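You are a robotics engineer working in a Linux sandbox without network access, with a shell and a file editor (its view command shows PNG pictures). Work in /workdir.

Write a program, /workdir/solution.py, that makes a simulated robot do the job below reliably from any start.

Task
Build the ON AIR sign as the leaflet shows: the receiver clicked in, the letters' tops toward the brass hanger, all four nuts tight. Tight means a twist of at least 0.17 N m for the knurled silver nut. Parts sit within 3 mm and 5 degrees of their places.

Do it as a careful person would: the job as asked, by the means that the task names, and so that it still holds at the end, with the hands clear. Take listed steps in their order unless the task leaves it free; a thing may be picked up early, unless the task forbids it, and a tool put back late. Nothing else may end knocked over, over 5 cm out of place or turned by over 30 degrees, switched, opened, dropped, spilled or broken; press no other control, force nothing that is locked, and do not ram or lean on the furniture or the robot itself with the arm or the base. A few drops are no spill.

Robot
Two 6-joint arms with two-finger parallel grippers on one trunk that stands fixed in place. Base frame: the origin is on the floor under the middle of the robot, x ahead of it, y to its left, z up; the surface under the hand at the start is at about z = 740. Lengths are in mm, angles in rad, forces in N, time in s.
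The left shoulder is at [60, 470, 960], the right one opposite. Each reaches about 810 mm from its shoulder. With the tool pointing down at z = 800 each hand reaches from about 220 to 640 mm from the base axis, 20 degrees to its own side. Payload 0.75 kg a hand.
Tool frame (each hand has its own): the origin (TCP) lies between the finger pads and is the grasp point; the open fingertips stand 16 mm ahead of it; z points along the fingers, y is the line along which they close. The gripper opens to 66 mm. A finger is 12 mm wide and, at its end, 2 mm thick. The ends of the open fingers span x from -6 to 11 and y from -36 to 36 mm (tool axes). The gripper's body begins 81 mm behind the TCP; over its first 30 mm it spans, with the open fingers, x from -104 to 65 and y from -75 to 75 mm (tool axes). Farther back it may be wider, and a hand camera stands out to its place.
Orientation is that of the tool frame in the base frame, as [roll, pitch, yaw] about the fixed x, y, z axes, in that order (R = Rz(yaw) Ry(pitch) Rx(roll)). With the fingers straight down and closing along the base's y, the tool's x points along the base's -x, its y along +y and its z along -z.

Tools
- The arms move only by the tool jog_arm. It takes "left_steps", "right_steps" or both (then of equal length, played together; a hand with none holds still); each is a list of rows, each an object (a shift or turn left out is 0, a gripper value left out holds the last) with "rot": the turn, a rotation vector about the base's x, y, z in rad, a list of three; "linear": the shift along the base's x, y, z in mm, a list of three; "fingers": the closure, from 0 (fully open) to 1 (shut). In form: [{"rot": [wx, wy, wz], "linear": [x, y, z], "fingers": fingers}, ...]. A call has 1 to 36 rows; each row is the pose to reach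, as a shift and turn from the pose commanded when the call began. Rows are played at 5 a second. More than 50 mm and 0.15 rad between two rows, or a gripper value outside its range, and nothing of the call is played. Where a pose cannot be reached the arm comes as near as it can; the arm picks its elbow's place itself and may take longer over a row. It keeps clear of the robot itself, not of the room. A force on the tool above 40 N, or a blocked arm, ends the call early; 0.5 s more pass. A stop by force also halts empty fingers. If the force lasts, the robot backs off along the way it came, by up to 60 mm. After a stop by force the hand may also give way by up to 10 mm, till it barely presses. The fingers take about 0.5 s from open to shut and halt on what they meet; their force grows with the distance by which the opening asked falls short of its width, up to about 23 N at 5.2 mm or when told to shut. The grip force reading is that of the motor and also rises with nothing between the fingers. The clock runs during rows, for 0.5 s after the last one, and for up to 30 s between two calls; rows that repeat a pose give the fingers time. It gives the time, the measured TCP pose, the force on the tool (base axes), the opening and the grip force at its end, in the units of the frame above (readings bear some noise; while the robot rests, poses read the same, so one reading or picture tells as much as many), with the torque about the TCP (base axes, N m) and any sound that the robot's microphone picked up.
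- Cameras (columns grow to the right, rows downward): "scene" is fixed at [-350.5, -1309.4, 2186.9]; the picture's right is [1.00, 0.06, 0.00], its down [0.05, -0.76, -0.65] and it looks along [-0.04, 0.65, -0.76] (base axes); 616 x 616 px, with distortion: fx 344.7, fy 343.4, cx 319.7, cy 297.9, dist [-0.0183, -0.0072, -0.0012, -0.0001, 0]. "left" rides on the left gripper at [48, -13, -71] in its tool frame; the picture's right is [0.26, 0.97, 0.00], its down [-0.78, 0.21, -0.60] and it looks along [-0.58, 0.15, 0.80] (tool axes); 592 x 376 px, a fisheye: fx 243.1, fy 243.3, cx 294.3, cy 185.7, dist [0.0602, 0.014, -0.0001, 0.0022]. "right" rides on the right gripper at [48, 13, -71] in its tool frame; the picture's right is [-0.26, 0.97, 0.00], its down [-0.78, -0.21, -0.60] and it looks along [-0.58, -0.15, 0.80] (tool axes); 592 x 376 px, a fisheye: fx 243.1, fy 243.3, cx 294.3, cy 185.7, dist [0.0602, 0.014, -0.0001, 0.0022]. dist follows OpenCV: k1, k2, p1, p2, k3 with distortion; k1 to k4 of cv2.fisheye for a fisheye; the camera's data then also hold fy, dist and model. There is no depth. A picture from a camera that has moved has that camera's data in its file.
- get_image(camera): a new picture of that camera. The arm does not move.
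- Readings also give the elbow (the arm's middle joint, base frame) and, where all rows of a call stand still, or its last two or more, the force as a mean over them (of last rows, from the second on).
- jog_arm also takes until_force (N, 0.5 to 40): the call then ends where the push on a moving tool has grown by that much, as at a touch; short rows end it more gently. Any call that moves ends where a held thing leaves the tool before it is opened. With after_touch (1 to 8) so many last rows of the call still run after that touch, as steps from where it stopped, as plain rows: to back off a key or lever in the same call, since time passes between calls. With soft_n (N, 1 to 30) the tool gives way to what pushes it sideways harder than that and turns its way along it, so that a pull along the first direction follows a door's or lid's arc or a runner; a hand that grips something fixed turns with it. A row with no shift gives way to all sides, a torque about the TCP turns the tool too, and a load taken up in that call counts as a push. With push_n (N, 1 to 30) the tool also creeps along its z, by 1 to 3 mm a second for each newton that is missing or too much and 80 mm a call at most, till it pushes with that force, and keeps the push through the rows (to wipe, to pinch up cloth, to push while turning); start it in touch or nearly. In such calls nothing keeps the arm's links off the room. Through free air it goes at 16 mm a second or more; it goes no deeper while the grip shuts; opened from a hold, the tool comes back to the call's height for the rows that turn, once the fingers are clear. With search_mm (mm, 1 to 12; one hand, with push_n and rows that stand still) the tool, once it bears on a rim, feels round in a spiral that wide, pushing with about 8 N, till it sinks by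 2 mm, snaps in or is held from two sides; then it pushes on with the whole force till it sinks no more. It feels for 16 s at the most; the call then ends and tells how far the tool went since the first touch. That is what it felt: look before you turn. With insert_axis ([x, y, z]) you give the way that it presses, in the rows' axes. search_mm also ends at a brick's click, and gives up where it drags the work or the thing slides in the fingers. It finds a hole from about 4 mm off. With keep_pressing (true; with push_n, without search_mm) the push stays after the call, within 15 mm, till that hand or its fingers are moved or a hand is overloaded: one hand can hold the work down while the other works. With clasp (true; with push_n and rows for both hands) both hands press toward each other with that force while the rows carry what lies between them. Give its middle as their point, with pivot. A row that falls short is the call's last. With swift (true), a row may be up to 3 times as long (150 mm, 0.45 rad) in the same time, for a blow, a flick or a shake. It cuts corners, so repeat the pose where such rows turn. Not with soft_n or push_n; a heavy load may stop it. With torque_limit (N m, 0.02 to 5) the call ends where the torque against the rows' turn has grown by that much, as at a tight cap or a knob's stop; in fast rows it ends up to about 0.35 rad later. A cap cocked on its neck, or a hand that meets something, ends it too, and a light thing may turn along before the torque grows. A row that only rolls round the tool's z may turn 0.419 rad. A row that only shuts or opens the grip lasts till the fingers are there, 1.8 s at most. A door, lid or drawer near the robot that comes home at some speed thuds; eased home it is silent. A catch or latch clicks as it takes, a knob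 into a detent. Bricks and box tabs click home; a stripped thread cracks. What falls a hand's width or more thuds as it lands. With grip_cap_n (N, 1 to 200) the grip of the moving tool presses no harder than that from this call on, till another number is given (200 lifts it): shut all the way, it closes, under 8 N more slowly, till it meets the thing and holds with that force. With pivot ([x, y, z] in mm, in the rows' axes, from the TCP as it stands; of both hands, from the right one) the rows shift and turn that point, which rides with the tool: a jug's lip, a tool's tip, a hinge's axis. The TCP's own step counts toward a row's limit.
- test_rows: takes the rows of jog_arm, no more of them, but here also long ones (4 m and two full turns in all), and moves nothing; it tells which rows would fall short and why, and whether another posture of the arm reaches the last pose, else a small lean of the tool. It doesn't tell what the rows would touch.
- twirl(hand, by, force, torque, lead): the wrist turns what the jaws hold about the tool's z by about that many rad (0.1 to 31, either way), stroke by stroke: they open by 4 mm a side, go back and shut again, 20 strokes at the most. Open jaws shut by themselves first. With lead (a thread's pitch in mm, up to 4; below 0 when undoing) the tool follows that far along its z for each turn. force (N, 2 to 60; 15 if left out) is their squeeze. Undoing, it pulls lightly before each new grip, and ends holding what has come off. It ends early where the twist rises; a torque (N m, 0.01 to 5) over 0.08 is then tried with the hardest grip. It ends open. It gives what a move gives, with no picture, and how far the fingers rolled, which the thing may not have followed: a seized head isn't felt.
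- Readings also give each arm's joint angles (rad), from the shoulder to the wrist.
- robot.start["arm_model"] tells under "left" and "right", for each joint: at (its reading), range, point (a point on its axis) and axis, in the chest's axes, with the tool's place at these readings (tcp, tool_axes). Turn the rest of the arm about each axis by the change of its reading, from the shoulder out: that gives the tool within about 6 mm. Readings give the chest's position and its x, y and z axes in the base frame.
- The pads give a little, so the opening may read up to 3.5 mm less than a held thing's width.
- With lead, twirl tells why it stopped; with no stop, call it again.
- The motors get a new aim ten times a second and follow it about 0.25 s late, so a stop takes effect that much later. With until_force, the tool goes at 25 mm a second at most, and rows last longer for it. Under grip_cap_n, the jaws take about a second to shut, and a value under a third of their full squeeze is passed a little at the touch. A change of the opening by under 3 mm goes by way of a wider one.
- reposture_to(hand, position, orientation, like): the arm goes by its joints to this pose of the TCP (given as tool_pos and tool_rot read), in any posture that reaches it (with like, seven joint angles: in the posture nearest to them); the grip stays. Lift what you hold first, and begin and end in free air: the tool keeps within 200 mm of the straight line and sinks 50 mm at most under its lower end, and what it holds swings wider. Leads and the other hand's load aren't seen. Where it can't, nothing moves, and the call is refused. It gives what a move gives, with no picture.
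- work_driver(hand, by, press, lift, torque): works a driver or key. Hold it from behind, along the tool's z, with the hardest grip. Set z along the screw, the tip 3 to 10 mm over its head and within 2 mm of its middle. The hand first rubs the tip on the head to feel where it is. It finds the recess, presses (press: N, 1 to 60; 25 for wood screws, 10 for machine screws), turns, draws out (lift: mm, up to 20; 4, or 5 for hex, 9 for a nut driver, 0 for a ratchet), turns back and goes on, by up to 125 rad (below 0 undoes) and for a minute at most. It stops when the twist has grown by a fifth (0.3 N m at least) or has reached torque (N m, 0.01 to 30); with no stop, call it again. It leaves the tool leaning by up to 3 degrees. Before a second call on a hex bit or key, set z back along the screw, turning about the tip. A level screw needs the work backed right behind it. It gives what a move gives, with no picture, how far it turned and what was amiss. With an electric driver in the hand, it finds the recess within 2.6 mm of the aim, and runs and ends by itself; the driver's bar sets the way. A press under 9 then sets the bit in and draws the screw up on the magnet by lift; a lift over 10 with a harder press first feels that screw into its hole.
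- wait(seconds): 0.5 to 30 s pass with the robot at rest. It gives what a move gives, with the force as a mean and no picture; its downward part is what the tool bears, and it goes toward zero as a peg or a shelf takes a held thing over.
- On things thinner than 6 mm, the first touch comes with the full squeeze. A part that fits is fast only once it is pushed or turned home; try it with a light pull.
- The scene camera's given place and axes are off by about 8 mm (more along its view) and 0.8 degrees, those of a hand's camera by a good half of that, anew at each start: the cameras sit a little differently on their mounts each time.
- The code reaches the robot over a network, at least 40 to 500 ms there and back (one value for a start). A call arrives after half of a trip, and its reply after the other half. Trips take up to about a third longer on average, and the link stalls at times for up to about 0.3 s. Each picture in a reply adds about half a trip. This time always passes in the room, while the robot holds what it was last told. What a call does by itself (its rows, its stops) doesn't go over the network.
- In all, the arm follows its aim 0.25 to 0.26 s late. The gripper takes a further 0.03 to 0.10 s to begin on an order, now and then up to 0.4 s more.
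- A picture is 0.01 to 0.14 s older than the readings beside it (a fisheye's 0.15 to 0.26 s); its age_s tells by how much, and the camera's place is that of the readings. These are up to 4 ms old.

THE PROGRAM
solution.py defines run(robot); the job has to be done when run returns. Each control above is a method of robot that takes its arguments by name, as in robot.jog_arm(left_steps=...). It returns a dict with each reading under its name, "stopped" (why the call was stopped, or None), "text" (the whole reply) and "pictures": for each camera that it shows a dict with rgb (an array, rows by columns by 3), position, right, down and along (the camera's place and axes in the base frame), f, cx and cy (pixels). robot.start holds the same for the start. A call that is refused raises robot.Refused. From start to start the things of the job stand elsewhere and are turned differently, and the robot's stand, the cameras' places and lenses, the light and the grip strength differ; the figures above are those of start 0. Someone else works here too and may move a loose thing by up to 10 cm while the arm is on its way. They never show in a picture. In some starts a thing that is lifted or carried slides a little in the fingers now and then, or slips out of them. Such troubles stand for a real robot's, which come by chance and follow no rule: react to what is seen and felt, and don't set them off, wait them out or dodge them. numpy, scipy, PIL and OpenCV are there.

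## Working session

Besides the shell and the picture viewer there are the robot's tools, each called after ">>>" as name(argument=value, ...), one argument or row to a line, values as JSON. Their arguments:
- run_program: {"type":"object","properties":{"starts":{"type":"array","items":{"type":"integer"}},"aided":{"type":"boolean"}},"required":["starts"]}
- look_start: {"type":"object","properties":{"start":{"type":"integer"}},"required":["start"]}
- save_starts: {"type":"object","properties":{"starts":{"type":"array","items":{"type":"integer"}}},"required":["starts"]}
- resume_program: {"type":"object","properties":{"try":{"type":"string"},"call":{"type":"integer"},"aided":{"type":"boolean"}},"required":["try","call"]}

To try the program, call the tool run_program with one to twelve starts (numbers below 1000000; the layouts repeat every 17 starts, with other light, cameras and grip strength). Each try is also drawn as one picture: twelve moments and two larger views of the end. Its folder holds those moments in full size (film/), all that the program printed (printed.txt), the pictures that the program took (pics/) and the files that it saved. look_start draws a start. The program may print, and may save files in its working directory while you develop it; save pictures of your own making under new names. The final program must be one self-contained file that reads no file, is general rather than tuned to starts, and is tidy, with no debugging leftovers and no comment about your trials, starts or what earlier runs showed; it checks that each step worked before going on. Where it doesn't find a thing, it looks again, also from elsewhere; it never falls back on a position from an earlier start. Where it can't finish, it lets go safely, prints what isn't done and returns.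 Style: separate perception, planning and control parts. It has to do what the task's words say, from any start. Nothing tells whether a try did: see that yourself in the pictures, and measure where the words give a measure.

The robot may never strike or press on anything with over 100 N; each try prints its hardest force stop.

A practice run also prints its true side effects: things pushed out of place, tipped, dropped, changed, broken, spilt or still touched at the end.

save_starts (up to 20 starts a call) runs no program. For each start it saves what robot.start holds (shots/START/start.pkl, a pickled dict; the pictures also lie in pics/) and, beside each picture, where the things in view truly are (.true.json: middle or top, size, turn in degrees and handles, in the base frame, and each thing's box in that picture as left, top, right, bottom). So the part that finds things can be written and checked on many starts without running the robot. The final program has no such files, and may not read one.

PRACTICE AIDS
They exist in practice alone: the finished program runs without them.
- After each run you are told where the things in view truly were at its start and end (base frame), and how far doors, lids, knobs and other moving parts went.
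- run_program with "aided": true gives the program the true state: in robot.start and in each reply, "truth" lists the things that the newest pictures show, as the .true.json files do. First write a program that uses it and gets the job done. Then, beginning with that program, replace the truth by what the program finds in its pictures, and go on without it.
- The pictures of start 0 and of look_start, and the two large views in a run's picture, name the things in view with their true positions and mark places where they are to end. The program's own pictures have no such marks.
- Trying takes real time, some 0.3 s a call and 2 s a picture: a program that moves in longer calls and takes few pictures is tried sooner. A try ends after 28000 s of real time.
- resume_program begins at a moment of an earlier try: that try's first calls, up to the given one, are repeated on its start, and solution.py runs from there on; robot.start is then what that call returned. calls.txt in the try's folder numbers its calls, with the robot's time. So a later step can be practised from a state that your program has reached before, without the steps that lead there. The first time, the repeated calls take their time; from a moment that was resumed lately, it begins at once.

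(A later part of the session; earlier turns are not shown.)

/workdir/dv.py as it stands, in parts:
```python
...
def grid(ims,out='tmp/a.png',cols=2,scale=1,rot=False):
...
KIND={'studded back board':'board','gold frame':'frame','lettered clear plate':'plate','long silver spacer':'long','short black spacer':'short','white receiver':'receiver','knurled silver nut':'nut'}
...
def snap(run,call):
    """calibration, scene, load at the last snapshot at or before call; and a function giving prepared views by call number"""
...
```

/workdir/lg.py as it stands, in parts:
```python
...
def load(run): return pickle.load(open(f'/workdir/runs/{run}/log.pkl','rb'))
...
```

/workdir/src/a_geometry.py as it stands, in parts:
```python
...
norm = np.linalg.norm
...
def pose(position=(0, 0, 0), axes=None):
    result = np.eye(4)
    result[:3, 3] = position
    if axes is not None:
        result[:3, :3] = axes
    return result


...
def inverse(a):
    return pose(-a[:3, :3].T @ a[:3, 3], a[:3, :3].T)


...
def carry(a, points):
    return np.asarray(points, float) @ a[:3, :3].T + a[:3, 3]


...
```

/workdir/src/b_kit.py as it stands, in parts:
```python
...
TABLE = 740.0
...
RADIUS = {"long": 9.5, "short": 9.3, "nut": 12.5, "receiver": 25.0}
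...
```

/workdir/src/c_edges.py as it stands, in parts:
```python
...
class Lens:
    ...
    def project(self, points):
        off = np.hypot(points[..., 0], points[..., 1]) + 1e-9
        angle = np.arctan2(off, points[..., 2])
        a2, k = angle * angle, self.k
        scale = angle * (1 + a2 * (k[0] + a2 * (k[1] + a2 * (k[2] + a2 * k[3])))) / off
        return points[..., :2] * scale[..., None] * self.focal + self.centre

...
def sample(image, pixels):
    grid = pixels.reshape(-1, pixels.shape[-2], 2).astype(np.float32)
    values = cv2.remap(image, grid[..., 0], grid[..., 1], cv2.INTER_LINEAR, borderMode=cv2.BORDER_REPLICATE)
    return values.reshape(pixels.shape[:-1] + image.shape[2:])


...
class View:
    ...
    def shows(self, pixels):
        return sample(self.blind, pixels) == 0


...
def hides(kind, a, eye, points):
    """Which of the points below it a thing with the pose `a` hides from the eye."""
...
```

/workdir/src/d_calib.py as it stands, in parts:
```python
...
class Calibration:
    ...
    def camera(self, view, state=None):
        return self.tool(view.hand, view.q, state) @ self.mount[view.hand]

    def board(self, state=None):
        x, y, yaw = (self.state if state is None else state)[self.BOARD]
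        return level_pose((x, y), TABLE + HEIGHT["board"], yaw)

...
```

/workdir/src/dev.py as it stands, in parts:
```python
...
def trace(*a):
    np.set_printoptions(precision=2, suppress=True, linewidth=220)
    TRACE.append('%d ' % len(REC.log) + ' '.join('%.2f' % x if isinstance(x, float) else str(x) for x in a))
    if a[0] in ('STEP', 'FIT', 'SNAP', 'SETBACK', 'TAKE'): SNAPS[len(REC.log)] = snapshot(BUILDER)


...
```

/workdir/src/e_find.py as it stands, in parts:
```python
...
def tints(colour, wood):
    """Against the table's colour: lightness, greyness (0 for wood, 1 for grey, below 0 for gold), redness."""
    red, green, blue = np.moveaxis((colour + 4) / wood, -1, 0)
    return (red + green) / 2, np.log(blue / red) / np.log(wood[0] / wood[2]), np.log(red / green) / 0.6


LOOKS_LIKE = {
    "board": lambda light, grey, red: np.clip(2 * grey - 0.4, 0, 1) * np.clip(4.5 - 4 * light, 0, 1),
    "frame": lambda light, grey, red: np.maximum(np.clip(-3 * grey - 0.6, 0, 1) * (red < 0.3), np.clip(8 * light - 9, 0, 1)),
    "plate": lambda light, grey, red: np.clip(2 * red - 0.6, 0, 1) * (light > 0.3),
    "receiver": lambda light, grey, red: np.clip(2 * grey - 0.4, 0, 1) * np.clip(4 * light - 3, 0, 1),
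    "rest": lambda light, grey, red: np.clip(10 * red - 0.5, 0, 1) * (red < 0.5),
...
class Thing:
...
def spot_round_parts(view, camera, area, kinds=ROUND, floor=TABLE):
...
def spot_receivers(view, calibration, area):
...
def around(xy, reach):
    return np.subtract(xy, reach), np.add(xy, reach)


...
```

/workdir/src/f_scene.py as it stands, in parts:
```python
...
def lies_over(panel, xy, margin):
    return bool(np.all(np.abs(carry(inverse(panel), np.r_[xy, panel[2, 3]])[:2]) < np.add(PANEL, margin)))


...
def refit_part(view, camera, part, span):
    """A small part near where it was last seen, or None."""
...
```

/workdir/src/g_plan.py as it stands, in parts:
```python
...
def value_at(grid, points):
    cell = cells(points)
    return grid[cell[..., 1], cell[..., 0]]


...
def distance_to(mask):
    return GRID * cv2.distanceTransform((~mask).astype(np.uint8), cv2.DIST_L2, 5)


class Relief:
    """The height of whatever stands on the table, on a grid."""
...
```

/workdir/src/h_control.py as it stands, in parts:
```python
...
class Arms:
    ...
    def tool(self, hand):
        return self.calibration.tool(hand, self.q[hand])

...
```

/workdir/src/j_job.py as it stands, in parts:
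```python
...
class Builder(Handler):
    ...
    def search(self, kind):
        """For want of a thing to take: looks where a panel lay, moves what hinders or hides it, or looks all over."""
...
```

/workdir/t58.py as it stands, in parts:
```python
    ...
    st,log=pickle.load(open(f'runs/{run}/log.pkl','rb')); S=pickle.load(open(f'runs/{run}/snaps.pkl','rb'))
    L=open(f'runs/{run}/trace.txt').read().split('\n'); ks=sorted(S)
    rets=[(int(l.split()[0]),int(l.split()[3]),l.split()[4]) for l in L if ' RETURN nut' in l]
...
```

```bash
cd /workdir; ls runs | sed 's/_start.*//' | sort | uniq -c | tr '\n' ' '; echo; grep -l "pop" runs/*/trace.txt; for r in runs/0{09,10,11,12,13,14,17}_*; do [ -f $r/trace.txt ] && grep -H "SETBACK" $r/trace.txt | grep -v "was found\|did not click" | sed -E 's/runs\///; s/\/trace.txt//; s/ t [0-9.]+$//' | cut -c1-150 | head -6; done | head -90
```

```text
      1 002       4 003       2 004      12 005       2 006       4 007       4 008       1 009       2 010      12 011       1 012      12 013      12 014       1 015       1 016      12 017 
runs/007_start57/trace.txt
runs/011_start106/trace.txt
011_start102:80 SETBACK the short black spacer was no longer in its place
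011_start102:632 SETBACK the knurled nut has slid in the fingers
011_start102:690 SETBACK the nut came off its stud
011_start102:819 SETBACK the left arm stopped: stopped in row 4 (left hand): the force on the tool passed its limit at 42 N (the readings are from aft
011_start102:857 SETBACK the left arm stopped: stopped in row 4 (left hand): the force on the tool passed its limit at 44 N (the readings are from aft
011_start102:891 SETBACK the left arm stopped: stopped in row 4 (left hand): the force on the tool passed its limit at 45 N (the readings are from aft
011_start103:81 SETBACK the long silver spacer was no longer in its place
011_start103:515 SETBACK the short black spacer would not go into its place
011_start103:718 SETBACK the nut came off its stud
011_start103:762 SETBACK the left arm stopped: stopped in row 7 (left hand): the force on the tool passed its limit at 40 N (the readings are from aft
011_start103:803 SETBACK the left arm stopped: stopped in row 7 (left hand): the force on the tool passed its limit at 40 N (the readings are from aft
011_start103:854 SETBACK the left arm stopped: stopped in row 4 (left hand): the force on the tool passed its limit at 40 N (the readings are from aft
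011_start105:46 SETBACK the short black spacer was no longer in its place
011_start105:265 SETBACK the long silver spacer didn't stay where it was put
011_start105:574 SETBACK the nut came off its stud
011_start105:635 SETBACK the left arm stopped: stopped in row 3 (left hand): the force on the tool passed its limit at 40 N (the readings are from aft
011_start105:691 SETBACK the left arm stopped: stopped in row 4 (left hand): the force on the tool passed its limit at 40 N (the readings are from aft
011_start105:735 SETBACK the knurled nut has slid in the fingers
011_start106:1188 SETBACK the knurled nut was no longer in its place
011_start106:1349 SETBACK the knurled nut has slid in the fingers
011_start107:66 SETBACK the short black spacer was no longer in its place
011_start107:160 SETBACK the back board was no longer in its place
011_start107:590 SETBACK the nut came off its stud
011_start107:638 SETBACK the left arm stopped: stopped in row 3 (left hand): the force on the tool passed its limit at 44 N (the readings are from aft
011_start107:673 SETBACK the left arm stopped: stopped in row 3 (left hand): the force on the tool passed its limit at 47 N (the readings are from aft
011_start107:708 SETBACK the left arm stopped: stopped in row 4 (left hand): the force on the tool passed its limit at 44 N (the readings are from aft
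011_start108:161 SETBACK the long silver spacer was no longer in its place
011_start108:591 SETBACK the nut came off its stud
011_start108:622 SETBACK the knurled nut was no longer in its place
011_start108:683 SETBACK the nut came off its stud
011_start108:695 SETBACK the knurled nut was no longer in its place
011_start108:736 SETBACK the knurled nut has slid in the fingers
011_start109:215 SETBACK the back board was no longer in its place
011_start109:235 SETBACK the back board was no longer in its place
011_start109:590 SETBACK the knurled nut has slid in the fingers
011_start109:645 SETBACK the nut came off its stud
011_start109:693 SETBACK the nut came off its stud
011_start109:749 SETBACK the right arm stopped: stopped in row 4 (right hand): the force on the tool passed its limit at 40 N (the readings are from a
011_start110:304 SETBACK the long silver spacer was no longer in its place
011_start110:849 SETBACK the back board was no longer in its place
011_start112:653 SETBACK the nut came off its stud
011_start112:686 SETBACK the left arm stopped: stopped in row 4 (left hand): the force on the tool passed its limit at 40 N (the readings are from aft
011_start112:718 SETBACK the left arm stopped: stopped in row 3 (left hand): the force on the tool passed its limit at 46 N (the readings are from aft
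011_start112:754 SETBACK the left arm stopped: stopped in row 4 (left hand): the force on the tool passed its limit at 40 N (the readings are from aft
011_start112:790 SETBACK the left arm stopped: stopped in row 4 (left hand): the force on the tool passed its limit at 40 N (the readings are from aft
011_start112:891 SETBACK the left arm stopped: stopped in row 4 (left hand): the force on the tool passed its limit at 40 N (the readings are from aft
011_start113:659 SETBACK the nut came off its stud
011_start113:717 SETBACK the nut came off its stud
011_start113:805 SETBACK the knurled nut has slid in the fingers
011_start113:807 SETBACK the right arm stopped: stopped in row 10 (right hand): the force on the tool passed its limit at 58 N (the readings are from 
011_start113:809 SETBACK the right arm stopped: stopped in row 5 (right hand): the force on the tool passed its limit at 47 N (the readings are from a
011_start113:811 SETBACK the right arm stopped: stopped in row 5 (right hand): the force on the tool passed its limit at 58 N (the readings are from a
013_start120:909 SETBACK the right arm stopped in row 5 (right hand): the held thing left the tool
013_start120:930 SETBACK the fingers slipped off the nut
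013_start121:856 SETBACK the fingers slipped off the nut
013_start124:658 SETBACK the left arm stopped in row 4 (left hand): the held thing left the tool
013_start124:684 SETBACK the fingers slipped off the nut
013_start124:923 SETBACK the left arm stopped in row 13 (left hand): the held thing left the tool
013_start124:1030 SETBACK the right arm stopped in row 7 (right hand): the held thing left the tool
013_start126:155 SETBACK the long silver spacer was no longer in its place
013_start126:622 SETBACK the left arm stopped in row 17 (left hand): the held thing left the tool
013_start126:815 SETBACK the fingers slipped off the nut
013_start126:839 SETBACK the fingers slipped off the nut
013_start127:432 SETBACK the short black spacer stuck on its way down
013_start127:437 SETBACK the short black spacer met something as it was put down
013_start127:453 SETBACK the short black spacer was no longer in its place
013_start127:591 SETBACK the right arm fell short of a pose
013_start127:782 SETBACK the knurled nut was no longer in its place
013_start127:919 SETBACK the right arm stopped in row 15 (right hand): the held thing left the tool
013_start128:46 SETBACK the short black spacer was no longer in its place
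013_start131:652 SETBACK the fingers slipped off the nut
013_start132:132 SETBACK the long silver spacer was no longer in its place
013_start132:181 SETBACK the long silver spacer was no longer in its place
013_start133:220 SETBACK the long silver spacer was no longer in its place
013_start133:363 SETBACK the left arm fell short of a pose
013_start133:439 SETBACK the left arm fell short of a pose
013_start133:452 SETBACK the left arm fell short of a pose
013_start134:184 SETBACK the long silver spacer was no longer in its place
013_start134:614 SETBACK the right arm stopped in row 9 (right hand): the held thing left the tool
013_start134:691 SETBACK the open fingers met something
013_start135:804 SETBACK the right arm stopped in row 13 (right hand): the held thing left the tool
013_start135:914 SETBACK the left arm stopped in row 9 (left hand): the held thing left the tool
014_start205:664 SETBACK the fingers slipped off the nut
014_start206:602 SETBACK the left arm stopped in row 17 (left hand): the held thing left the tool
014_start206:656 SETBACK the left arm stopped in row 12 (left hand): the held thing left the tool
014_start207:177 SETBACK the long silver spacer was no longer in its place
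014_start207:617 SETBACK the right arm stopped in row 12 (right hand): the held thing left the tool
014_start207:734 SETBACK the left arm stopped in row 12 (left hand): the held thing left the tool
014_start207:819 SETBACK the right arm stopped in row 22 (right hand): the held thing left the tool
014_start207:839 SETBACK the right arm stopped in row 12 (right hand): the held thing left the tool
```

```bash
cd /workdir; for r in runs/017_*; do grep -H "SETBACK" $r/trace.txt | grep -v "was found\|did not click" | sed -E 's/runs\///; s/\/trace.txt//; s/ t [0-9.]+$//' | cut -c1-130 | head -6; done; grep -B14 -A14 "SETBACK.*held thing" runs/017_start317/trace.txt | cut -c1-220; grep -B3 -A3 "pop" runs/011_start106/trace.txt | cut -c1-200 | head -20
```

```text
017_start306:133 SETBACK the receiver was no longer in its place
017_start306:175 SETBACK the right arm stopped in row 1 (right hand): the force on the tool passed its limit at 40 N
017_start306:353 SETBACK the left arm stopped in row 1 (left hand): the force on the tool passed its limit at 40 N
017_start306:371 SETBACK the left arm stopped in row 1 (left hand): the force on the tool passed its limit at 40 N
017_start308:46 SETBACK the short black spacer was no longer in its place
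017_start310:478 SETBACK the short black spacer was no longer in its place
017_start313:236 SETBACK the long silver spacer was no longer in its place
017_start314:75 SETBACK the knurled nut met something as it was put down
017_start314:98 SETBACK the long silver spacer met something as it was put down
017_start314:196 SETBACK the long silver spacer didn't stay where it was put
017_start316:172 SETBACK the long silver spacer was no longer in its place
017_start317:526 SETBACK the right arm stopped in row 10 (right hand): the held thing left the tool
516 board right 139 0.83 [-0.2   0.03 -0.01] [-0.02  0.1  -0.11]
516 STEP plate [None] t 856.80
516 TAKE plate right [ 487.89 -383.47] lean 0.00 cost 0.39
517 moved right [ 498.1  -373.14  846.47] by 301.42 miss [ 2.52 -1.84 -0.57] [ 0.43 -0.06  0.01]
518 panel plate 338 0.90 [ 486.89 -382.81  758.85] 0.00
519 moved right [ 497.18 -372.64  801.23] by 44.97 miss [ 0.25  0.02 -0.67] [-0.16  0.27  0.16]
520 panel plate 248 0.88 [ 486.74 -383.1   758.77] 0.00
521 moved right [ 496.99 -372.95  777.19] by 23.56 miss [-0.9   0.55 -0.97] [-0.02  0.27  0.02]
522 panel plate 207 0.89 [ 487.03 -383.05  758.41] 0.01
523 grip plate 5.30 5.70
524 moved right [ 496.2  -372.41  816.33] by 40.00 miss [ 0.45 -0.51 -2.8 ] [-0.28  0.36 -0.18]
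525 held plate 199 0.84 [13.76  0.03 17.73] [ 0.03 -0.28  0.16] [-0.08  0.06  0.08]
525 FIT plate None right 517.17
526 jog right {} [ 491.68 -316.    845.26] [3.8, 1.6, -0.5] 0.00 stopped in row 10 (right hand): the held thing left the tool; the commanded pose is now the measured one
526 SETBACK the right arm stopped in row 10 (right hand): the held thing left the tool t 873.70
528 moved right [ 491.57 -318.78  850.  ] by 4.87 miss [-0.6  -0.28 -1.08] [-0.01 -0.    0.16]
529 moved right [303.9  -42.52 915.  ] by 348.72 miss [ 1.32 -1.72 -3.  ] [-0.05  0.39  0.71]
530 board right 233 0.93 [-0.05  0.02  0.29] [-0.01 -0.12 -0.08]
531 moved right [ 469.25 -304.96  915.  ] by 478.94 miss [-1.86 -1.97  0.56] [ 0.15 -0.33  0.14]
533 moved right [ 481.3  -338.74  915.  ] by 512.63 miss [ 0.89 -0.58  0.73] [-0.32 -0.09  0.04]
534 panel plate 342 0.94 [ 485.31 -377.65  760.31] 0.03
534 parts nut(303,-272)0.2 nut(480,-185)1.3 nut(342,125)0.6 nut(279,136)1.0
534 STEP plate [None] t 890.40
534 TAKE plate right [ 485.31 -377.65] lean 0.00 cost 0.39
535 moved right [ 494.25 -367.    849.12] by 91.61 miss [-1.22  2.64  0.12] [-0.21 -0.18 -0.12]
536 panel plate 341 0.90 [ 484.45 -376.78  759.1 ] 0.00
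537 moved right [ 493.94 -365.89  801.5 ] by 47.90 miss [1.77 0.33 1.12] [ 0.22 -0.43  0.15]
538 panel plate 248 0.86 [ 484.52 -376.83  758.65] 0.01
539 moved right [ 493.97 -365.94  777.07] by 25.38 miss [ 0.79 -0.56  0.38] [ 0.12  0.1  -0.14]
820 board right 108 0.56 [-5.19 -0.18  0.24] [-0.19 -0.01  0.21]
820 depths [5.84] aside [0.1  0.24] F [-0.5, 0.6, -0.3]
821 jog right {'push_n': 14} [337.07 -19.11 777.33] [-6.0, -9.4, 16.4] 22.90 heard: snap
823 jog right {} [341.   -14.   847.94] [3.3, 5.2, -1.1] 30.80 heard: pop
823 moved right [337.79 -17.62 850.  ] by 74.02 miss [ 3.21  3.61 -2.06] [0.89 0.77 0.43]
825 board right 179 0.73 [ 0.45  0.46 -0.22] [-0.07 -0.01  0.41]
825 STEP long [0, 1, 2, 3] t 1194.70
```

```bash
cd /workdir; cat > t61.py <<'P'
import sys,re,glob,numpy as np,collections
np.set_printoptions(precision=2,suppress=True,linewidth=200)
S=collections.defaultdict(list)
for f in sorted(sum([glob.glob(f'runs/{p}_*/trace.txt') for p in sys.argv[1:]],[])):
    L=open(f).read().split('\n')
    for i,l in enumerate(L):
        m=re.match(r'(\d+) aim (\w+) (\d) h (\S+) \[(.*)\] yaw',l)
        if m:
            v=np.array(m[5].split(),float).reshape(-1,3); off=np.linalg.norm(v[:,:2],axis=1).max()
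            d=next((x for x in L[i:i+8] if ' depths ' in x),None)
            dep=np.array(re.search(r'depths \[(.*?)\]',d)[1].split(),float).min() if d else np.nan
            S[m[2]].append((int(m[3]),off,dep))
for k,v in S.items():
    v=np.array(v); print(k,len(v),'rounds',np.bincount(v[:,0].astype(int)),'off pct',np.percentile(v[:,1],[50,80,90,97,100]))
    for lo,hi in((0,.5),(.5,.8),(.8,1.2),(1.2,1.7),(1.7,9)):
        s=v[(v[:,1]>=lo)&(v[:,1]<hi)]
        if len(s): print('    off',lo,hi,'n',len(s),'in %.2f'%np.mean(s[:,2]>2.5))
P
python t61.py 014 017
```

```text
receiver 25 rounds [ 0  4  5 16] off pct [0.54 1.61 2.15 2.4  2.81]
    off 0 0.5 n 11 in 0.73
    off 0.5 0.8 n 5 in 0.80
    off 0.8 1.2 n 3 in 1.00
    off 1.2 1.7 n 1 in 1.00
    off 1.7 9 n 5 in 0.60
long 93 rounds [ 0 15 16 62] off pct [0.48 1.05 1.56 2.61 3.36]
    off 0 0.5 n 52 in 0.96
    off 0.5 0.8 n 19 in 0.84
    off 0.8 1.2 n 6 in 0.67
    off 1.2 1.7 n 7 in 0.71
    off 1.7 9 n 9 in 0.44
frame 22 rounds [ 1  2  1 18] off pct [0.7  1.51 2.29 2.37 2.38]
    off 0 0.5 n 2 in 1.00
    off 0.5 0.8 n 11 in 0.55
    off 0.8 1.2 n 4 in 0.75
    off 1.2 1.7 n 1 in 1.00
    off 1.7 9 n 4 in 0.50
short 97 rounds [ 0 44 15 38] off pct [0.43 0.77 1.23 2.45 3.61]
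    off 0 0.5 n 61 in 0.49
    off 0.5 0.8 n 18 in 0.67
    off 0.8 1.2 n 8 in 0.25
    off 1.2 1.7 n 5 in 0.40
    off 1.7 9 n 5 in 0.40
plate 23 rounds [ 0  7  4 12] off pct [0.68 1.13 1.45 2.04 2.08]
    off 0 0.5 n 5 in 0.80
    off 0.5 0.8 n 11 in 1.00
    off 0.8 1.2 n 4 in 1.00
    off 1.2 1.7 n 1 in 1.00
    off 1.7 9 n 2 in 1.00
nut 94 rounds [ 0 20 16 58] off pct [0.52 1.09 1.47 2.16 3.08]
    off 0 0.5 n 44 in 0.02
    off 0.5 0.8 n 19 in 0.05
    off 0.8 1.2 n 15 in 0.07
    off 1.2 1.7 n 8 in 0.12
    off 1.7 9 n 8 in 0.00
```

```bash
cd /workdir; cat > t62.py <<'P'
import sys,re,glob,numpy as np,collections
np.set_printoptions(precision=1,suppress=True,linewidth=200)
n=collections.Counter()
for f in sorted(glob.glob('runs/0*/trace.txt')):
    if int(f[5:8])<11: continue
    L=open(f).read().split('\n'); state=None; k=0
    for i,l in enumerate(L):
        m=re.match(r'(\d+) TAKE (\w+)',l)
        if m: state=m[2]; k=0; n[state]+=1
        if re.match(r'\d+ (aim|put|STEP|depths)',l): state=None
        m=re.match(r'(\d+) held (\w+) \d+ (\S+) \[(.*?)\] \[(.*?)\] \[(.*?)\]',l)
        if m and state:
            k+=1; d=np.array(m[5].split(),float); r=np.array(m[6].split(),float)
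            if (np.linalg.norm(d)>(2 if k>1 else 4) or np.linalg.norm(r)>3): print(f[5:18],m[1],m[2],'look',k,'share',m[3],d,r)
        if state and ('left the tool' in l or 'slipped out' in l) and 'SETBACK' in l: print(f[5:18],state,'>>>',l[:110])
print(n)
P
python t62.py
```

```text
011_start102/ 889 nut look 4 share 0.68 [-0.3 -0.8  2.4] [-0.9 -1.8 -0. ]
011_start102/ 958 nut look 4 share 0.69 [0.3 0.3 1.1] [-0.5 -3.3  0. ]
011_start102/ 1064 nut look 4 share 0.76 [-0.1 -0.3  2.2] [ 0.1 -0.7 -0. ]
011_start102/ 1101 nut look 4 share 0.76 [-0.1 -0.4  2.5] [-0.   0.1  0. ]
011_start103/ 826 nut look 2 share 0.97 [ 0.   0.  -3.8] [ 0.9 -0.3  0. ]
011_start105/ 716 nut look 3 share 0.84 [-0.7  1.6  2.6] [ 2.5  2.2 -0. ]
011_start105/ 724 nut look 5 share 0.94 [ 0.7 -1.5 -1.2] [ 0. -0. -0.]
011_start105/ 760 nut look 3 share 0.81 [-0.9  1.6  2.7] [4.  2.1 0.2]
011_start105/ 975 nut look 6 share 0.93 [-1.1  1.2  2.5] [ 1.8  3.  -0. ]
011_start105/ 1174 nut look 2 share 0.84 [-0.   0.1 -4. ] [ 0.4  1.1 -0. ]
011_start106/ 162 receiver look 1 share 0.81 [ 0.2 -0.5 -1.2] [-2.4  2.7  1. ]
011_start106/ 183 receiver look 1 share 0.76 [ 0.3 -0.4 -0.6] [-2.6  2.6  0.9]
011_start106/ 241 receiver look 1 share 0.92 [-0.  -0.5 -1. ] [-2.7  2.5  0.7]
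011_start106/ 259 receiver look 1 share 0.92 [ 0.  -0.4 -0.9] [-2.6  2.3  0.7]
011_start106/ 275 receiver look 1 share 0.84 [ 0.1 -0.3 -0.4] [-2.9  1.4  1.2]
011_start106/ 383 receiver look 1 share 0.89 [-0.1 -0.5 -1. ] [-2.5  2.4  0.6]
011_start106/ 402 receiver look 1 share 0.86 [ 0.2 -0.5 -0.7] [-2.2  2.8  0.8]
011_start106/ 421 receiver look 1 share 0.86 [ 0.8 -0.5 -0.7] [-0.9  2.9  0.5]
011_start106/ 439 receiver look 1 share 0.76 [ 0.1 -0.4 -0.9] [-3.6  2.2  1. ]
011_start106/ 458 receiver look 1 share 0.80 [ 0.8 -0.2 -0.4] [-0.9  3.1 -0.1]
011_start106/ 516 receiver look 1 share 0.89 [ 0.1 -0.5 -0.9] [-1.6  2.7  0.9]
011_start106/ 555 receiver look 1 share 0.81 [-0.1 -0.5 -0.8] [-1.   2.8  0.7]
011_start106/ 575 receiver look 1 share 0.76 [ 0.5 -0.5 -0.8] [-1.9  2.2  0.8]
011_start106/ 594 receiver look 1 share 0.81 [ 1.  -0.5 -0.8] [-2.4  2.2  0.9]
011_start106/ 615 receiver look 1 share 0.81 [ 0.5 -0.5 -0.8] [-1.8  2.6  0.9]
011_start106/ 691 receiver look 1 share 0.89 [ 0.3 -0.4 -0.8] [-2.1  2.8  0.8]
011_start106/ 728 receiver look 1 share 0.78 [ 1.4 -0.5 -0.7] [-1.2  2.8  0.6]
011_start106/ 763 receiver look 1 share 0.74 [ 0.1 -0.5 -0.7] [-2.8  2.3  1. ]
011_start106/ 800 receiver look 1 share 0.79 [-0.4 -0.5  0.8] [-0.8  4.6  0.3]
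011_start106/ 803 receiver look 2 share 0.85 [0.4 0.3 0.4] [ 2.6 -3.5 -1.1]
011_start107/ 141 receiver look 3 share 0.95 [ 1.  -0.7 -2. ] [ 1.2 -2.6  0.8]
011_start107/ 666 nut look 3 share 0.76 [-1.3  0.4  2.3] [ 2.   3.5 -0. ]
011_start107/ 703 nut look 4 share 0.76 [-0.9  0.5  3.5] [1.1 1.6 0. ]
011_start107/ 738 nut look 4 share 0.76 [-0.9  0.5  3. ] [ 0.7  2.3 -0.1]
011_start107/ 767 nut look 3 share 0.84 [-0.5  0.1  0.9] [2.2 2.1 0. ]
011_start107/ 802 nut look 3 share 0.84 [-0.6  0.1  1.5] [1.5 3.3 0. ]
011_start107/ 844 nut look 4 share 0.84 [-0.1  0.1  2.3] [-0.7 -0.5  0. ]
011_start107/ 877 nut look 4 share 0.88 [-0.   0.1  2.7] [0.1 0.9 0. ]
011_start107/ 963 nut look 3 share 0.72 [ 0.1 -0.2  0.3] [ 0.2 -3.1  0. ]
011_start107/ 1053 nut look 3 share 0.79 [0.1 0.1 0. ] [ 0.8 -3.  -0. ]
011_start107/ 1098 nut look 3 share 0.73 [ 0.1  0.1 -0.1] [-0.2 -3.4  0. ]
011_start107/ 1240 nut look 3 share 0.75 [ 0.3 -0.2  0.3] [-0.8 -4.  -0. ]
011_start107/ 1248 nut look 5 share 0.81 [0.  0.1 2.7] [1.  0.7 0. ]
011_start107/ 1295 nut look 6 share 0.84 [0.1 0.1 2.1] [ 0.7 -1.5 -0. ]
011_start108/ 721 nut look 4 share 0.63 [ 2.1 -0.6  5.7] [ 0.2 -4.6  0. ]
011_start108/ 725 nut look 5 share 0.58 [ 1.5 -0.5  2.4] [6.3 4.6 0.2]
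011_start108/ 729 nut look 6 share 0.37 [ 7.  -1.   0.6] [-5.2  6.1 -0. ]
011_start112/ 51 receiver look 1 share 0.64 [ 3.9 -0.8  0.9] [ 1.5 -5.7 -0.2]
011_start112/ 53 receiver look 2 share 0.97 [-4.4  0.8 -0.2] [-3.3  5.9  1.1]
011_start112/ 312 frame look 2 share 0.91 [-0.3 -0.  -3. ] [ 0.5 -0.1  0. ]
011_start112/ 1120 nut look 4 share 0.89 [-0.2  0.5  4.5] [-0.2 -0.4  0. ]
011_start112/ 1124 nut look 5 share 0.85 [-0.2  0.3  4. ] [ 0.2  0.7 -0. ]
011_start112/ 1128 nut look 6 share 0.88 [-0.5 -0.2  4.9] [ 0.5 -0.3  0. ]
013_start126/ 493 short look 1 share 1.00 [0.2 0.  4.7] [0.1 0.6 0. ]
013_start127/ 78 nut look 2 share 0.91 [ 0.   0.1 -2.2] [-2.2  1.3 -0. ]
013_start127/ 161 receiver look 1 share 0.54 [-5.5 -2.8 -1.2] [ 0.8  2.2 -3.7]
013_start127/ 309 long look 1 share 0.85 [-0.4  0.1 -4.8] [-0.2  0.7 -0. ]
013_start128/ 627 plate look 2 share 0.98 [ 0.1 -0.3 -2.8] [-3.7 -0.3 -0.1]
013_start128/ 870 plate look 2 share 0.98 [ 0.1 -0.3 -2.4] [-2.8 -0.2 -0.1]
013_start128/ 1542 plate look 2 share 0.98 [ 0.  -0.3 -2. ] [-2.4 -0.1  0. ]
013_start134/ 112 receiver look 2 share 0.94 [-0.1 -0.1 -2.6] [ 1.   0.4 -0.5]
013_start134/ 342 frame look 2 share 0.59 [-4.5  1.   0.8] [-8.7 -0.8  0.3]
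013_start134/ 344 frame look 3 share 0.71 [ 3.9 -0.3 -1.6] [ 3.1 -0.2  0. ]
013_start134/ 520 plate look 2 share 0.84 [ 0.  -0.3 -4.1] [-4.  -0.6 -0.1]
013_start135/ 178 receiver look 1 share 0.91 [ 0.2 -0.   0.2] [ 3.5  0.2 -0.9]
013_start135/ 180 receiver look 2 share 1.00 [ 0.  -0.1  0.1] [-3.1  0.1  1.1]
014_start205/ 93 receiver look 2 share 0.91 [-0.1  0.  -2.3] [-0.7  0.8  0.2]
014_start205/ 310 frame look 4 share 0.71 [-0.4  0.1 -3. ] [-2.1 -0.   0.3]
014_start208/ plate >>> 208 SETBACK the right arm stopped in row 10 (right hand): the held thing left the tool t 395.60
014_start210/ 72 receiver look 2 share 0.63 [ 4.   0.2 -0.8] [-3.1 -4.6  0.5]
014_start210/ 106 receiver look 1 share 0.61 [ 4.6  0.4 -0.9] [-2.1 -5.3  0.3]
014_start210/ 111 receiver look 3 share 0.94 [-3.8  0.3  1.4] [ 1.1  2.8 -0.7]
014_start212/ 179 receiver look 1 share 0.61 [-4.3 -2.9 -0.1] [-1.5 -6.9  0.2]
014_start212/ 181 receiver look 2 share 0.74 [-1.1  2.5  1. ] [0.8 3.5 0.4]
014_start213/ 674 nut look 2 share 0.79 [-0.2  0.1 -2.4] [ 0.2 -0.6  0. ]
014_start214/ 51 receiver look 1 share 0.86 [ 0.5 -0.4  1.1] [-3.1  0.8  1.3]
014_start214/ 53 receiver look 2 share 0.87 [-0.3  0.5 -0.9] [ 3.  -0.7 -1.3]
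017_start308/ 720 nut look 4 share 0.97 [-0.1  3.3 -0.2] [-0.2 -0.1 -0. ]
017_start311/ 71 receiver look 1 share 0.88 [-0.3  0.2 -0.3] [1.4 2.5 1.1]
017_start313/ 818 nut look 1 share 0.71 [ 0.7 -0.1  0.3] [-3.6 -2.4  0. ]
017_start314/ 231 receiver look 1 share 0.70 [ 7.5 -2.5  0.9] [-0.3 -9.6  3.1]
017_start314/ 233 receiver look 2 share 1.00 [-7.7  2.8  2.5] [ 0.2 10.4 -2.8]
017_start316/ 51 receiver look 1 share 0.74 [ 4.3 -0.3 -0. ] [-2.5 -1.6  0.4]
017_start316/ 53 receiver look 2 share 0.86 [-5.5  0.9 -0.7] [ 2.3  3.1 -0.8]
017_start316/ 103 receiver look 1 share 1.00 [ 0.7  0.2 -1.1] [-2.4  1.4  1.5]
017_start317/ 89 receiver look 1 share 0.95 [ 0.   0.  -0.1] [-0.9 -3.1 -2.8]
017_start317/ 91 receiver look 2 share 1.00 [ 0.  -0.2  0. ] [1.1 2.4 2.6]
017_start317/ 148 receiver look 2 share 0.97 [-0.3  0.6 -0.9] [ 2.8  1.2 -0.8]
017_start317/ plate >>> 526 SETBACK the right arm stopped in row 10 (right hand): the held thing left the tool t 873.70
017_start318/ 298 long look 1 share 0.66 [1.6 0.  0.2] [1.2 3.4 0. ]
017_start318/ 300 long look 2 share 0.94 [-3.1  0.9  0.9] [-0.8 -3.5 -0.1]
017_start322/ 399 frame look 2 share 0.72 [-0.5  0.1 -2.4] [-1.3  0.1  0.4]
Counter({'nut': 309, 'short': 260, 'long': 260, 'receiver': 113, 'plate': 94, 'frame': 43})
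```

```bash
cd /workdir; sed -n 1,68p src/c_edges.py; sed -n 126,153p src/c_edges.py; cat sub.py
```

```text
# =====================================================================================
# Perception: pictures and outlines
# =====================================================================================

class Lens:
    """The fisheye of a hand camera."""

    def __init__(self, picture):
        self.focal = np.array([picture["f"], picture["fy"]], float)
        self.centre = np.array([picture["cx"], picture["cy"]], float)
        self.k = np.array(picture["dist"], float)
        self.size = picture["rgb"].shape[:2]

    def project(self, points):
        off = np.hypot(points[..., 0], points[..., 1]) + 1e-9
        angle = np.arctan2(off, points[..., 2])
        a2, k = angle * angle, self.k
        scale = angle * (1 + a2 * (k[0] + a2 * (k[1] + a2 * (k[2] + a2 * k[3])))) / off
        return points[..., :2] * scale[..., None] * self.focal + self.centre

    def blind(self, mount, gap):
        """The pixels that show no scene: the picture's rim and the fingers."""
        fingers = np.zeros(self.size, np.uint8)
        share = np.linspace(0, 1, 7)[:, None, None, None]
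        for side, hull in itertools.product((-1, 1), FINGER_HULLS):
            corners = np.array(hull, float)
            corners[:, 1] = side * (corners[:, 1] + gap / 2)
            corners = carry(inverse(mount), corners)
            lines = np.round(self.project(corners[:, None] * share + corners[None] * (1 - share))).astype(np.int32)
            for k, j, i in itertools.combinations(range(len(hull)), 3):
                cv2.fillPoly(fingers, [np.vstack([lines[:, i, j], lines[:, k, i], lines[:, j, k]])], 1)
        return np.maximum(self.rim(), cv2.dilate(fingers, cv2.getStructuringElement(cv2.MORPH_ELLIPSE, (7, 7))))

    def rim(self):
        rows, columns = np.indices(self.size)
        rim = (np.hypot(columns - self.centre[0], rows - self.centre[1]) > 293).astype(np.uint8)
        rim[:4] = rim[-4:] = rim[:, :4] = rim[:, -4:] = 1
        return rim


def sample(image, pixels):
    grid = pixels.reshape(-1, pixels.shape[-2], 2).astype(np.float32)
    values = cv2.remap(image, grid[..., 0], grid[..., 1], cv2.INTER_LINEAR, borderMode=cv2.BORDER_REPLICATE)
    return values.reshape(pixels.shape[:-1] + image.shape[2:])


@dataclass(eq=False)
class View:
    """A hand camera's picture, with the arm's state when it was taken."""
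    hand: str
    q: np.ndarray
    gap: float
    lens: Lens
    image: np.ndarray
    blind: np.ndarray = None
    wood: np.ndarray = None
    learnt: bool = False

    def shows(self, pixels):
        return sample(self.blind, pixels) == 0


# An outline has one row for each point on an edge: its place, the edge's direction, the
# direction out of the thing, and the way the colour changes going out (0: any way).
ANY, BRIGHTER, DARKER = np.zeros(3), np.full(3, 1 / 3), np.full(3, -1 / 3)
TO_WOOD, FROM_RED = np.array([[0.5, 0.35, 0.15], [-0.55, 0.45, 0.3]])
FROM_WHITE, FROM_SILVER = np.array([[0.25, -0.25, -0.9], [0.9, -0.1, -1.0]])

SPINE_TREE = cKDTree(letter_spine(1.0)[0])


def on_letter(xy, margin):
    return np.isfinite(SPINE_TREE.query(xy, distance_upper_bound=LETTER_RADIUS + margin)[0])


def crossing(eye, points, z):
    """Where the lines of sight to these points cross a level."""
    return (eye + (points - eye) * ((z - eye[2]) / (points[:, 2] - eye[2]))[:, None])[:, :2]


def hides(kind, a, eye, points):
    """Which of the points below it a thing with the pose `a` hides from the eye."""
    points, eye = carry(inverse(a), points), carry(inverse(a), eye)
    low, high = (LETTER_FOOT, LETTER_AXIS) if kind == "plate" else (-HEIGHT[kind], 0)
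    at = np.array([crossing(eye, points, z) for z in np.linspace(low, high, 3)])
    if kind == "plate":
        within = on_letter(at, 1.5)
    elif kind == "frame":
        within = np.all(np.abs(at) < np.add(PANEL, 2), axis=2) & np.any(np.abs(at) > np.subtract(WINDOW, 2), axis=2)
    elif kind == "receiver":
        within = np.all(np.abs(at) < np.add(RECEIVER, 1), axis=2)
    else:
        within = norm(at, axis=2) < RADIUS[kind] + 1
    return within.any(0) & (points[:, 2] < low - 0.5)


def sub(f,a,b,n=1):
    f='src/'+f; s=open(f).read(); assert s.count(a)==n,(f,a,s.count(a)); open(f,'w').write(s.replace(a,b))
def between(f,a,b,new):
    f='src/'+f; s=open(f).read(); i=s.index(a); j=s.index(b,i); open(f,'w').write(s[:i]+new+s[j:])
```

```bash
cd /workdir; cat > t63.py <<'P'
# sightings in the approach views (take: 70 above; put: 25 above) against truth
from dv import *
import re
run=sys.argv[1]; L=open(f'runs/{run}/trace.txt').read().split('\n')
calls=[]
for i,l in enumerate(L):
    if re.match(r'\d+ TAKE',l):
        c=next((int(x.split()[0]) for x in L[i+1:i+8] if re.match(r'\d+ (part|panel) ',x)),None)
        if c: calls.append(('take',c))
    if re.match(r'\d+ put',l):
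        c=next((int(x.split()[0]) for x in L[i:i-9:-1] if re.match(r'\d+ held ',x)),None)
        if c: calls.append(('put',c))
tp=fp=miss=0;t0=time.time()
for what,c in calls:
    C,S,Ld,view=snap(run,c); v=view(c); cam=C.camera(v); xy=C.tool(v.hand,v.q)[:2,3]
    area=around(xy,80)
    seen=spot_round_parts(v,cam,area)+spot_receivers(v,C,area)
    T=[(KIND[t['name']],np.array(t['centre'])) for t in v.truth if t['name'] in KIND and KIND[t['name']] in RADIUS and t['centre'][2]<754]
    for p in seen:
        if lies_over(C.board(),p.xy,6): continue
        d=min([(norm(p.xy-t[:2]),k) for k,t in T],default=(99,None))
        if d[0]>10 or d[1]!=p.kind: print(run,what,c,'FP',p.kind,p.xy,'w %.2f'%p.weight,'near %.0f %s'%d,'dist %.0f'%norm(p.xy-xy)); fp+=1
        else: tp+=1
    for k,t in T:
        if norm(t[:2]-xy)<55 and not any(norm(p.xy-t[:2])<10 for p in seen):
            loc=carry(inverse(C.tool(v.hand,v.q)),t); miss+=1; print(run,what,c,'missed',k,loc)
print(run,len(calls),'tp',tp,'fp',fp,'miss',miss,'%.2f s'%((time.time()-t0)/len(calls)))
P
nproc; ls runs | grep ^017 | OMP_NUM_THREADS=1 xargs -P 3 -n1 python t63.py 2>&1 | cut -c10-120 | head -120
```

```text
2
306 put 92 missed nut [-50.25  17.23  35.84]
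306 take 143 missed short [24.18 44.39 87.79]
306 10 tp 13 fp 0 miss 2 0.42 s
308 take 58 missed short [13.87 -2.33 80.36]
308 put 71 missed long [-35.24  27.91  36.49]
308 take 167 missed short [ 34.46 -42.89  88.3 ]
308 take 408 missed short [ 0.33 -1.7  78.71]
308 20 tp 26 fp 0 miss 4 0.44 s
309 take 44 missed short [-0.32 -1.91 81.87]
309 take 103 missed nut [-17.17 -49.48  85.96]
309 take 312 missed short [ 4.64 -3.17 83.51]
309 take 421 missed short [45.36  1.16 70.51]
309 25 tp 20 fp 0 miss 4 0.38 s
310 put 111 missed nut [-19.31  46.29  45.74]
310 put 132 missed nut [-34.38 -42.27  44.67]
310 take 215 missed nut [-20.76  45.48  88.26]
310 take 389 missed nut [-17.59  44.74  83.19]
310 take 447 missed short [ 6.82  1.51 82.07]
310 28 tp 35 fp 0 miss 5 0.29 s
311 take 80 missed short [21.59 -5.14 80.37]
311 take 217 missed nut [-27.84  36.17  89.37]
311 take 276 missed short [51.47  1.41 91.38]
311 take 353 FP short [429.03 225.98] w 0.65 near 10 short dist 59
311 take 353 FP short [403.38 283.63] w 1.17 near 11 short dist 6
311 take 353 missed short [-5.32  2.21 81.57]
311 take 385 missed short [-1.59 -6.15 81.95]
311 take 449 FP short [427.61 226.15] w 1.14 near 12 short dist 6
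311 take 449 missed short [-6.09  2.67 82.86]
311 take 522 FP nut [384.24 376.11] w 0.73 near 12 nut dist 3
311 take 522 missed nut [-9.27  3.61 84.15]
311 take 718 FP nut [292.06 378.31] w 1.05 near 13 nut dist 1
311 take 718 missed nut [-11.91   4.99  81.34]
311 23 tp 19 fp 5 miss 8 0.23 s
313 take 390 missed short [ 3.76 -2.66 80.9 ]
313 take 418 missed short [-2.19 -1.04 79.4 ]
313 26 tp 32 fp 0 miss 2 0.29 s
314 put 73 missed nut [  3.68 -15.3   37.44]
314 put 96 missed nut [-1.07 -9.78 42.44]
314 take 127 missed short [36.61  0.71 76.01]
314 put 136 missed long [-16.96 -40.92  45.67]
314 put 153 missed nut [-5.39 24.81 36.36]
314 take 180 missed short [ 38.92 -37.17  89.08]
314 put 191 missed short [ -9.7  -50.12  43.24]
314 28 tp 24 fp 0 miss 7 0.33 s
316 put 258 missed nut [64.91 27.02  3.73]
316 take 355 missed short [16.63  4.45 80.02]
316 take 466 missed short [  0.22 -45.49 100.48]
316 take 508 missed short [ 1.62  1.92 82.35]
316 32 tp 30 fp 0 miss 4 0.27 s
317 put 74 missed nut [-52.36  -8.84  33.26]
317 take 472 missed short [32.62  2.6  73.77]
317 28 tp 34 fp 0 miss 2 0.24 s
319 take 132 missed nut [-28.67  36.71  89.49]
319 take 170 missed long [-0.03 -0.29 83.59]
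319 take 428 missed short [28.   -4.52 75.48]
319 take 449 missed short [-0.49 -1.57 82.61]
319 23 tp 18 fp 0 miss 4 0.26 s
318 take 44 missed short [53.23  0.64 84.3 ]
318 take 82 missed short [-1.53  3.15 80.18]
318 put 300 missed nut [67.32 16.26  3.18]
318 take 307 missed nut [-13.59 -51.29  90.  ]
318 take 418 missed short [-3.52  2.84 81.87]
318 take 444 missed short [-3.42 -0.6  80.  ]
318 25 tp 21 fp 0 miss 6 0.26 s
322 take 460 missed short [ 6.02  4.44 82.08]
322 put 512 missed nut [-7.61 39.81 40.85]
322 take 520 missed nut [-16.28  36.91  84.3 ]
322 take 547 missed short [42.99  2.99 72.72]
322 take 567 missed short [35.05  0.65 72.68]
322 33 tp 37 fp 0 miss 5 0.23 s
```

```bash
cd /workdir; cp -r src old/src_017; cat > t64.py <<'P'
# colour test of a put-down place, against truth
from dv import *
import re
def cover(view,cam,xy,radius,load=None):
    pts=np.array([(x,y,0) for x in np.arange(-32,33,2.) for y in np.arange(-32,33,2.)]); pts=pts[norm(pts,axis=1)<radius]+[*xy,TABLE+12]
    if load is not None: pts=pts[~hides(load.kind,load.pose,cam[:3,3],pts)]
    px=view.lens.project(carry(inverse(cam),pts)); sh=view.shows(px)
    return ((1-LOOKS_LIKE['table'](*tints(sample(view.image,px),view.wood)))*sh).sum()*4, sh.sum()*4
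out=[]
for run in sys.argv[1:]:
    L=open(f'runs/{run}/trace.txt').read().split('\n'); calls=[]
    for i,l in enumerate(L):
        if re.match(r'\d+ TAKE (long|short|nut)',l):
            c=next((int(x.split()[0]) for x in L[i+1:i+8] if re.match(r'\d+ (part|panel) ',x)),None)
            if c: calls.append(('take',c,l.split()[2]))
        if re.match(r'\d+ put',l):
            c=next((x.split() for x in L[i:i-9:-1] if re.match(r'\d+ held (long|short|nut|rec)',x)),None)
            if c: calls.append(('put',int(c[0]),c[2],np.array(re.search(r'\[(.*?)\]',' '.join(c))[1].split(),float)))
    R={'hit':[], 'edge':[], 'free':[], 'put':[]}
    for what,c,kind,*h in calls:
        C,S,Ld,view=snap(run,c); v=view(c); cam=C.camera(v); tool=C.tool(v.hand,v.q)
        if what=='take':
            p=min(S.parts,key=lambda p:norm(p.xy-tool[:2,3])); q=refit_part(v,cam,p,12)
            if q is None: continue
            xy=q[:2,3]; x=tool[:2,0]/norm(tool[:2,0]); y=tool[:2,1]
            R['hit'].append(cover(v,cam,xy,16)[0]); R['edge'].append(min(cover(v,cam,xy+d*(RADIUS[kind]+9),15.5)[0] for d in (x,-x,y,-y)))
            s=xy+x*(RADIUS[kind]+9.5+16)
            if value_at(distance_to(~S.bare|(Relief(S,C.board()).height>TABLE)),s)>23: R['free'].append(cover(v,cam,s,15.5)[0])
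        else:
            P=carry(tool,h[0]); R['put'].append(cover(v,cam,P[:2],RADIUS[kind]+6,Thing(kind,pose(P)))[0] if kind!='receiver' else -1)
    print(run[-3:],*[(k,np.sort(v).astype(int).tolist()[:4] if k in('hit','edge') else np.sort(v).astype(int).tolist()[-5:]) for k,v in R.items()],flush=True)
P
ls runs | grep ^017 | OMP_NUM_THREADS=1 xargs -P 2 -n6 python t64.py
```

```text
306 ('hit', [340, 356, 400]) ('edge', [40, 76, 76]) ('free', [0, 0]) ('put', [-1, 0, 0, 0])
308 ('hit', [304, 312, 316, 320]) ('edge', [16, 32, 32, 52]) ('free', [0, 0, 0, 0, 0]) ('put', [0, 0])
314 ('hit', [312, 336, 364, 372]) ('edge', [24, 24, 28, 32]) ('free', [0, 0, 0, 0, 0]) ('put', [0, 4, 48, 60, 128])
309 ('hit', [244, 244, 304, 304]) ('edge', [0, 4, 20, 24]) ('free', [0, 0, 0, 0, 0]) ('put', [0, 0, 0, 0, 0])
316 ('hit', [232, 312, 328, 332]) ('edge', [16, 20, 24, 28]) ('free', [0, 0, 0, 0, 0]) ('put', [0, 0, 0, 0, 0])
310 ('hit', [300, 300, 304, 312]) ('edge', [16, 16, 16, 20]) ('free', [0, 0, 0, 0, 0]) ('put', [-1, 0, 0, 0, 0])
317 ('hit', [296, 300, 304, 308]) ('edge', [0, 24, 28, 32]) ('free', [0, 0, 0, 0, 0]) ('put', [0, 0, 0, 0, 0])
311 ('hit', [300, 304, 312, 316]) ('edge', [0, 16, 20, 24]) ('free', [0, 0, 0, 0, 0]) ('put', [-1, 0, 0, 0])
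318 ('hit', [180, 296, 300, 304]) ('edge', [0, 8, 16, 16]) ('free', [0, 0, 0, 0, 0]) ('put', [-1, 0, 0, 0, 0])
313 ('hit', [292, 308, 312, 320]) ('edge', [28, 32, 32, 40]) ('free', [0, 0, 0, 0, 0]) ('put', [0, 0, 0, 0, 0])
319 ('hit', [268, 296, 304, 320]) ('edge', [0, 24, 24, 28]) ('free', [0, 0, 0, 0, 0]) ('put', [0, 0, 0, 0])
322 ('hit', [316, 328, 328, 336]) ('edge', [24, 24, 28, 32]) ('free', [0, 0, 0, 0, 0]) ('put', [0, 0, 0, 0, 424])
```

```bash
cd /workdir; grep -E "TAKE|put" runs/017_start322/trace.txt | grep -B1 " put" | grep -v "^--" | cut -c1-90 | paste - - ; python - <<'P'
from dv import *
import re
run='017_start322'; L=open(f'runs/{run}/trace.txt').read().split('\n'); ims=[]
for i,l in enumerate(L):
    if re.match(r'\d+ put',l):
        c=next((x.split() for x in L[i:i-9:-1] if re.match(r'\d+ held (long|short|nut|rec)',x)),None)
        if c: ims.append(snap(run,int(c[0]))[3](int(c[0])).image); print(c[:3])
grid(ims,cols=3,scale=0.75,rot=True)
P
```

```text
42 TAKE long left [338.67  37.66] lean 0.00 cost 0.01	60 put [-1.96  1.29  0.03] 0.39 0.00
63 TAKE long right [349.16 -18.31] lean 0.00 cost 0.32	82 put [-1.3  -1.19 -0.16] 1.02 0.00
85 TAKE short right [335.   -79.75] lean 0.00 cost 0.00	101 put [-1.41  0.06  0.9 ] 0.51 0.00
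104 TAKE long right [466.16 -73.01] lean 0.15 cost 0.32	117 put [-1.78  1.89  0.05] 0.55 0.00
120 TAKE nut right [297.63 -19.73] lean 0.00 cost 0.00	137 put [-1.21 -0.58 -0.82] 0.68 0.00
140 TAKE receiver left [334.6   94.57] lean 0.00 cost 0.03	159 put [-0.21  0.99 -0.74] 0.51 0.00
495 TAKE short left [615.74 144.54] lean 0.30 cost 2.34	514 put [-2.04  2.64  0.96] 0.53 0.00
545 TAKE short right [ 681.35 -192.9 ] lean 0.58 cost 1.27	561 put [-0.89  0.93  1.62] 0.65 0.00
564 TAKE short left [486.78 -14.96] lean 0.45 cost 0.82	578 put [-2.1  -1.19  0.83] 0.42 0.00
['58', 'held', 'long']
['80', 'held', 'long']
['99', 'held', 'short']
['115', 'held', 'long']
['135', 'held', 'nut']
['157', 'held', 'receiver']
['512', 'held', 'short']
['559', 'held', 'short']
['576', 'held', 'short']
```

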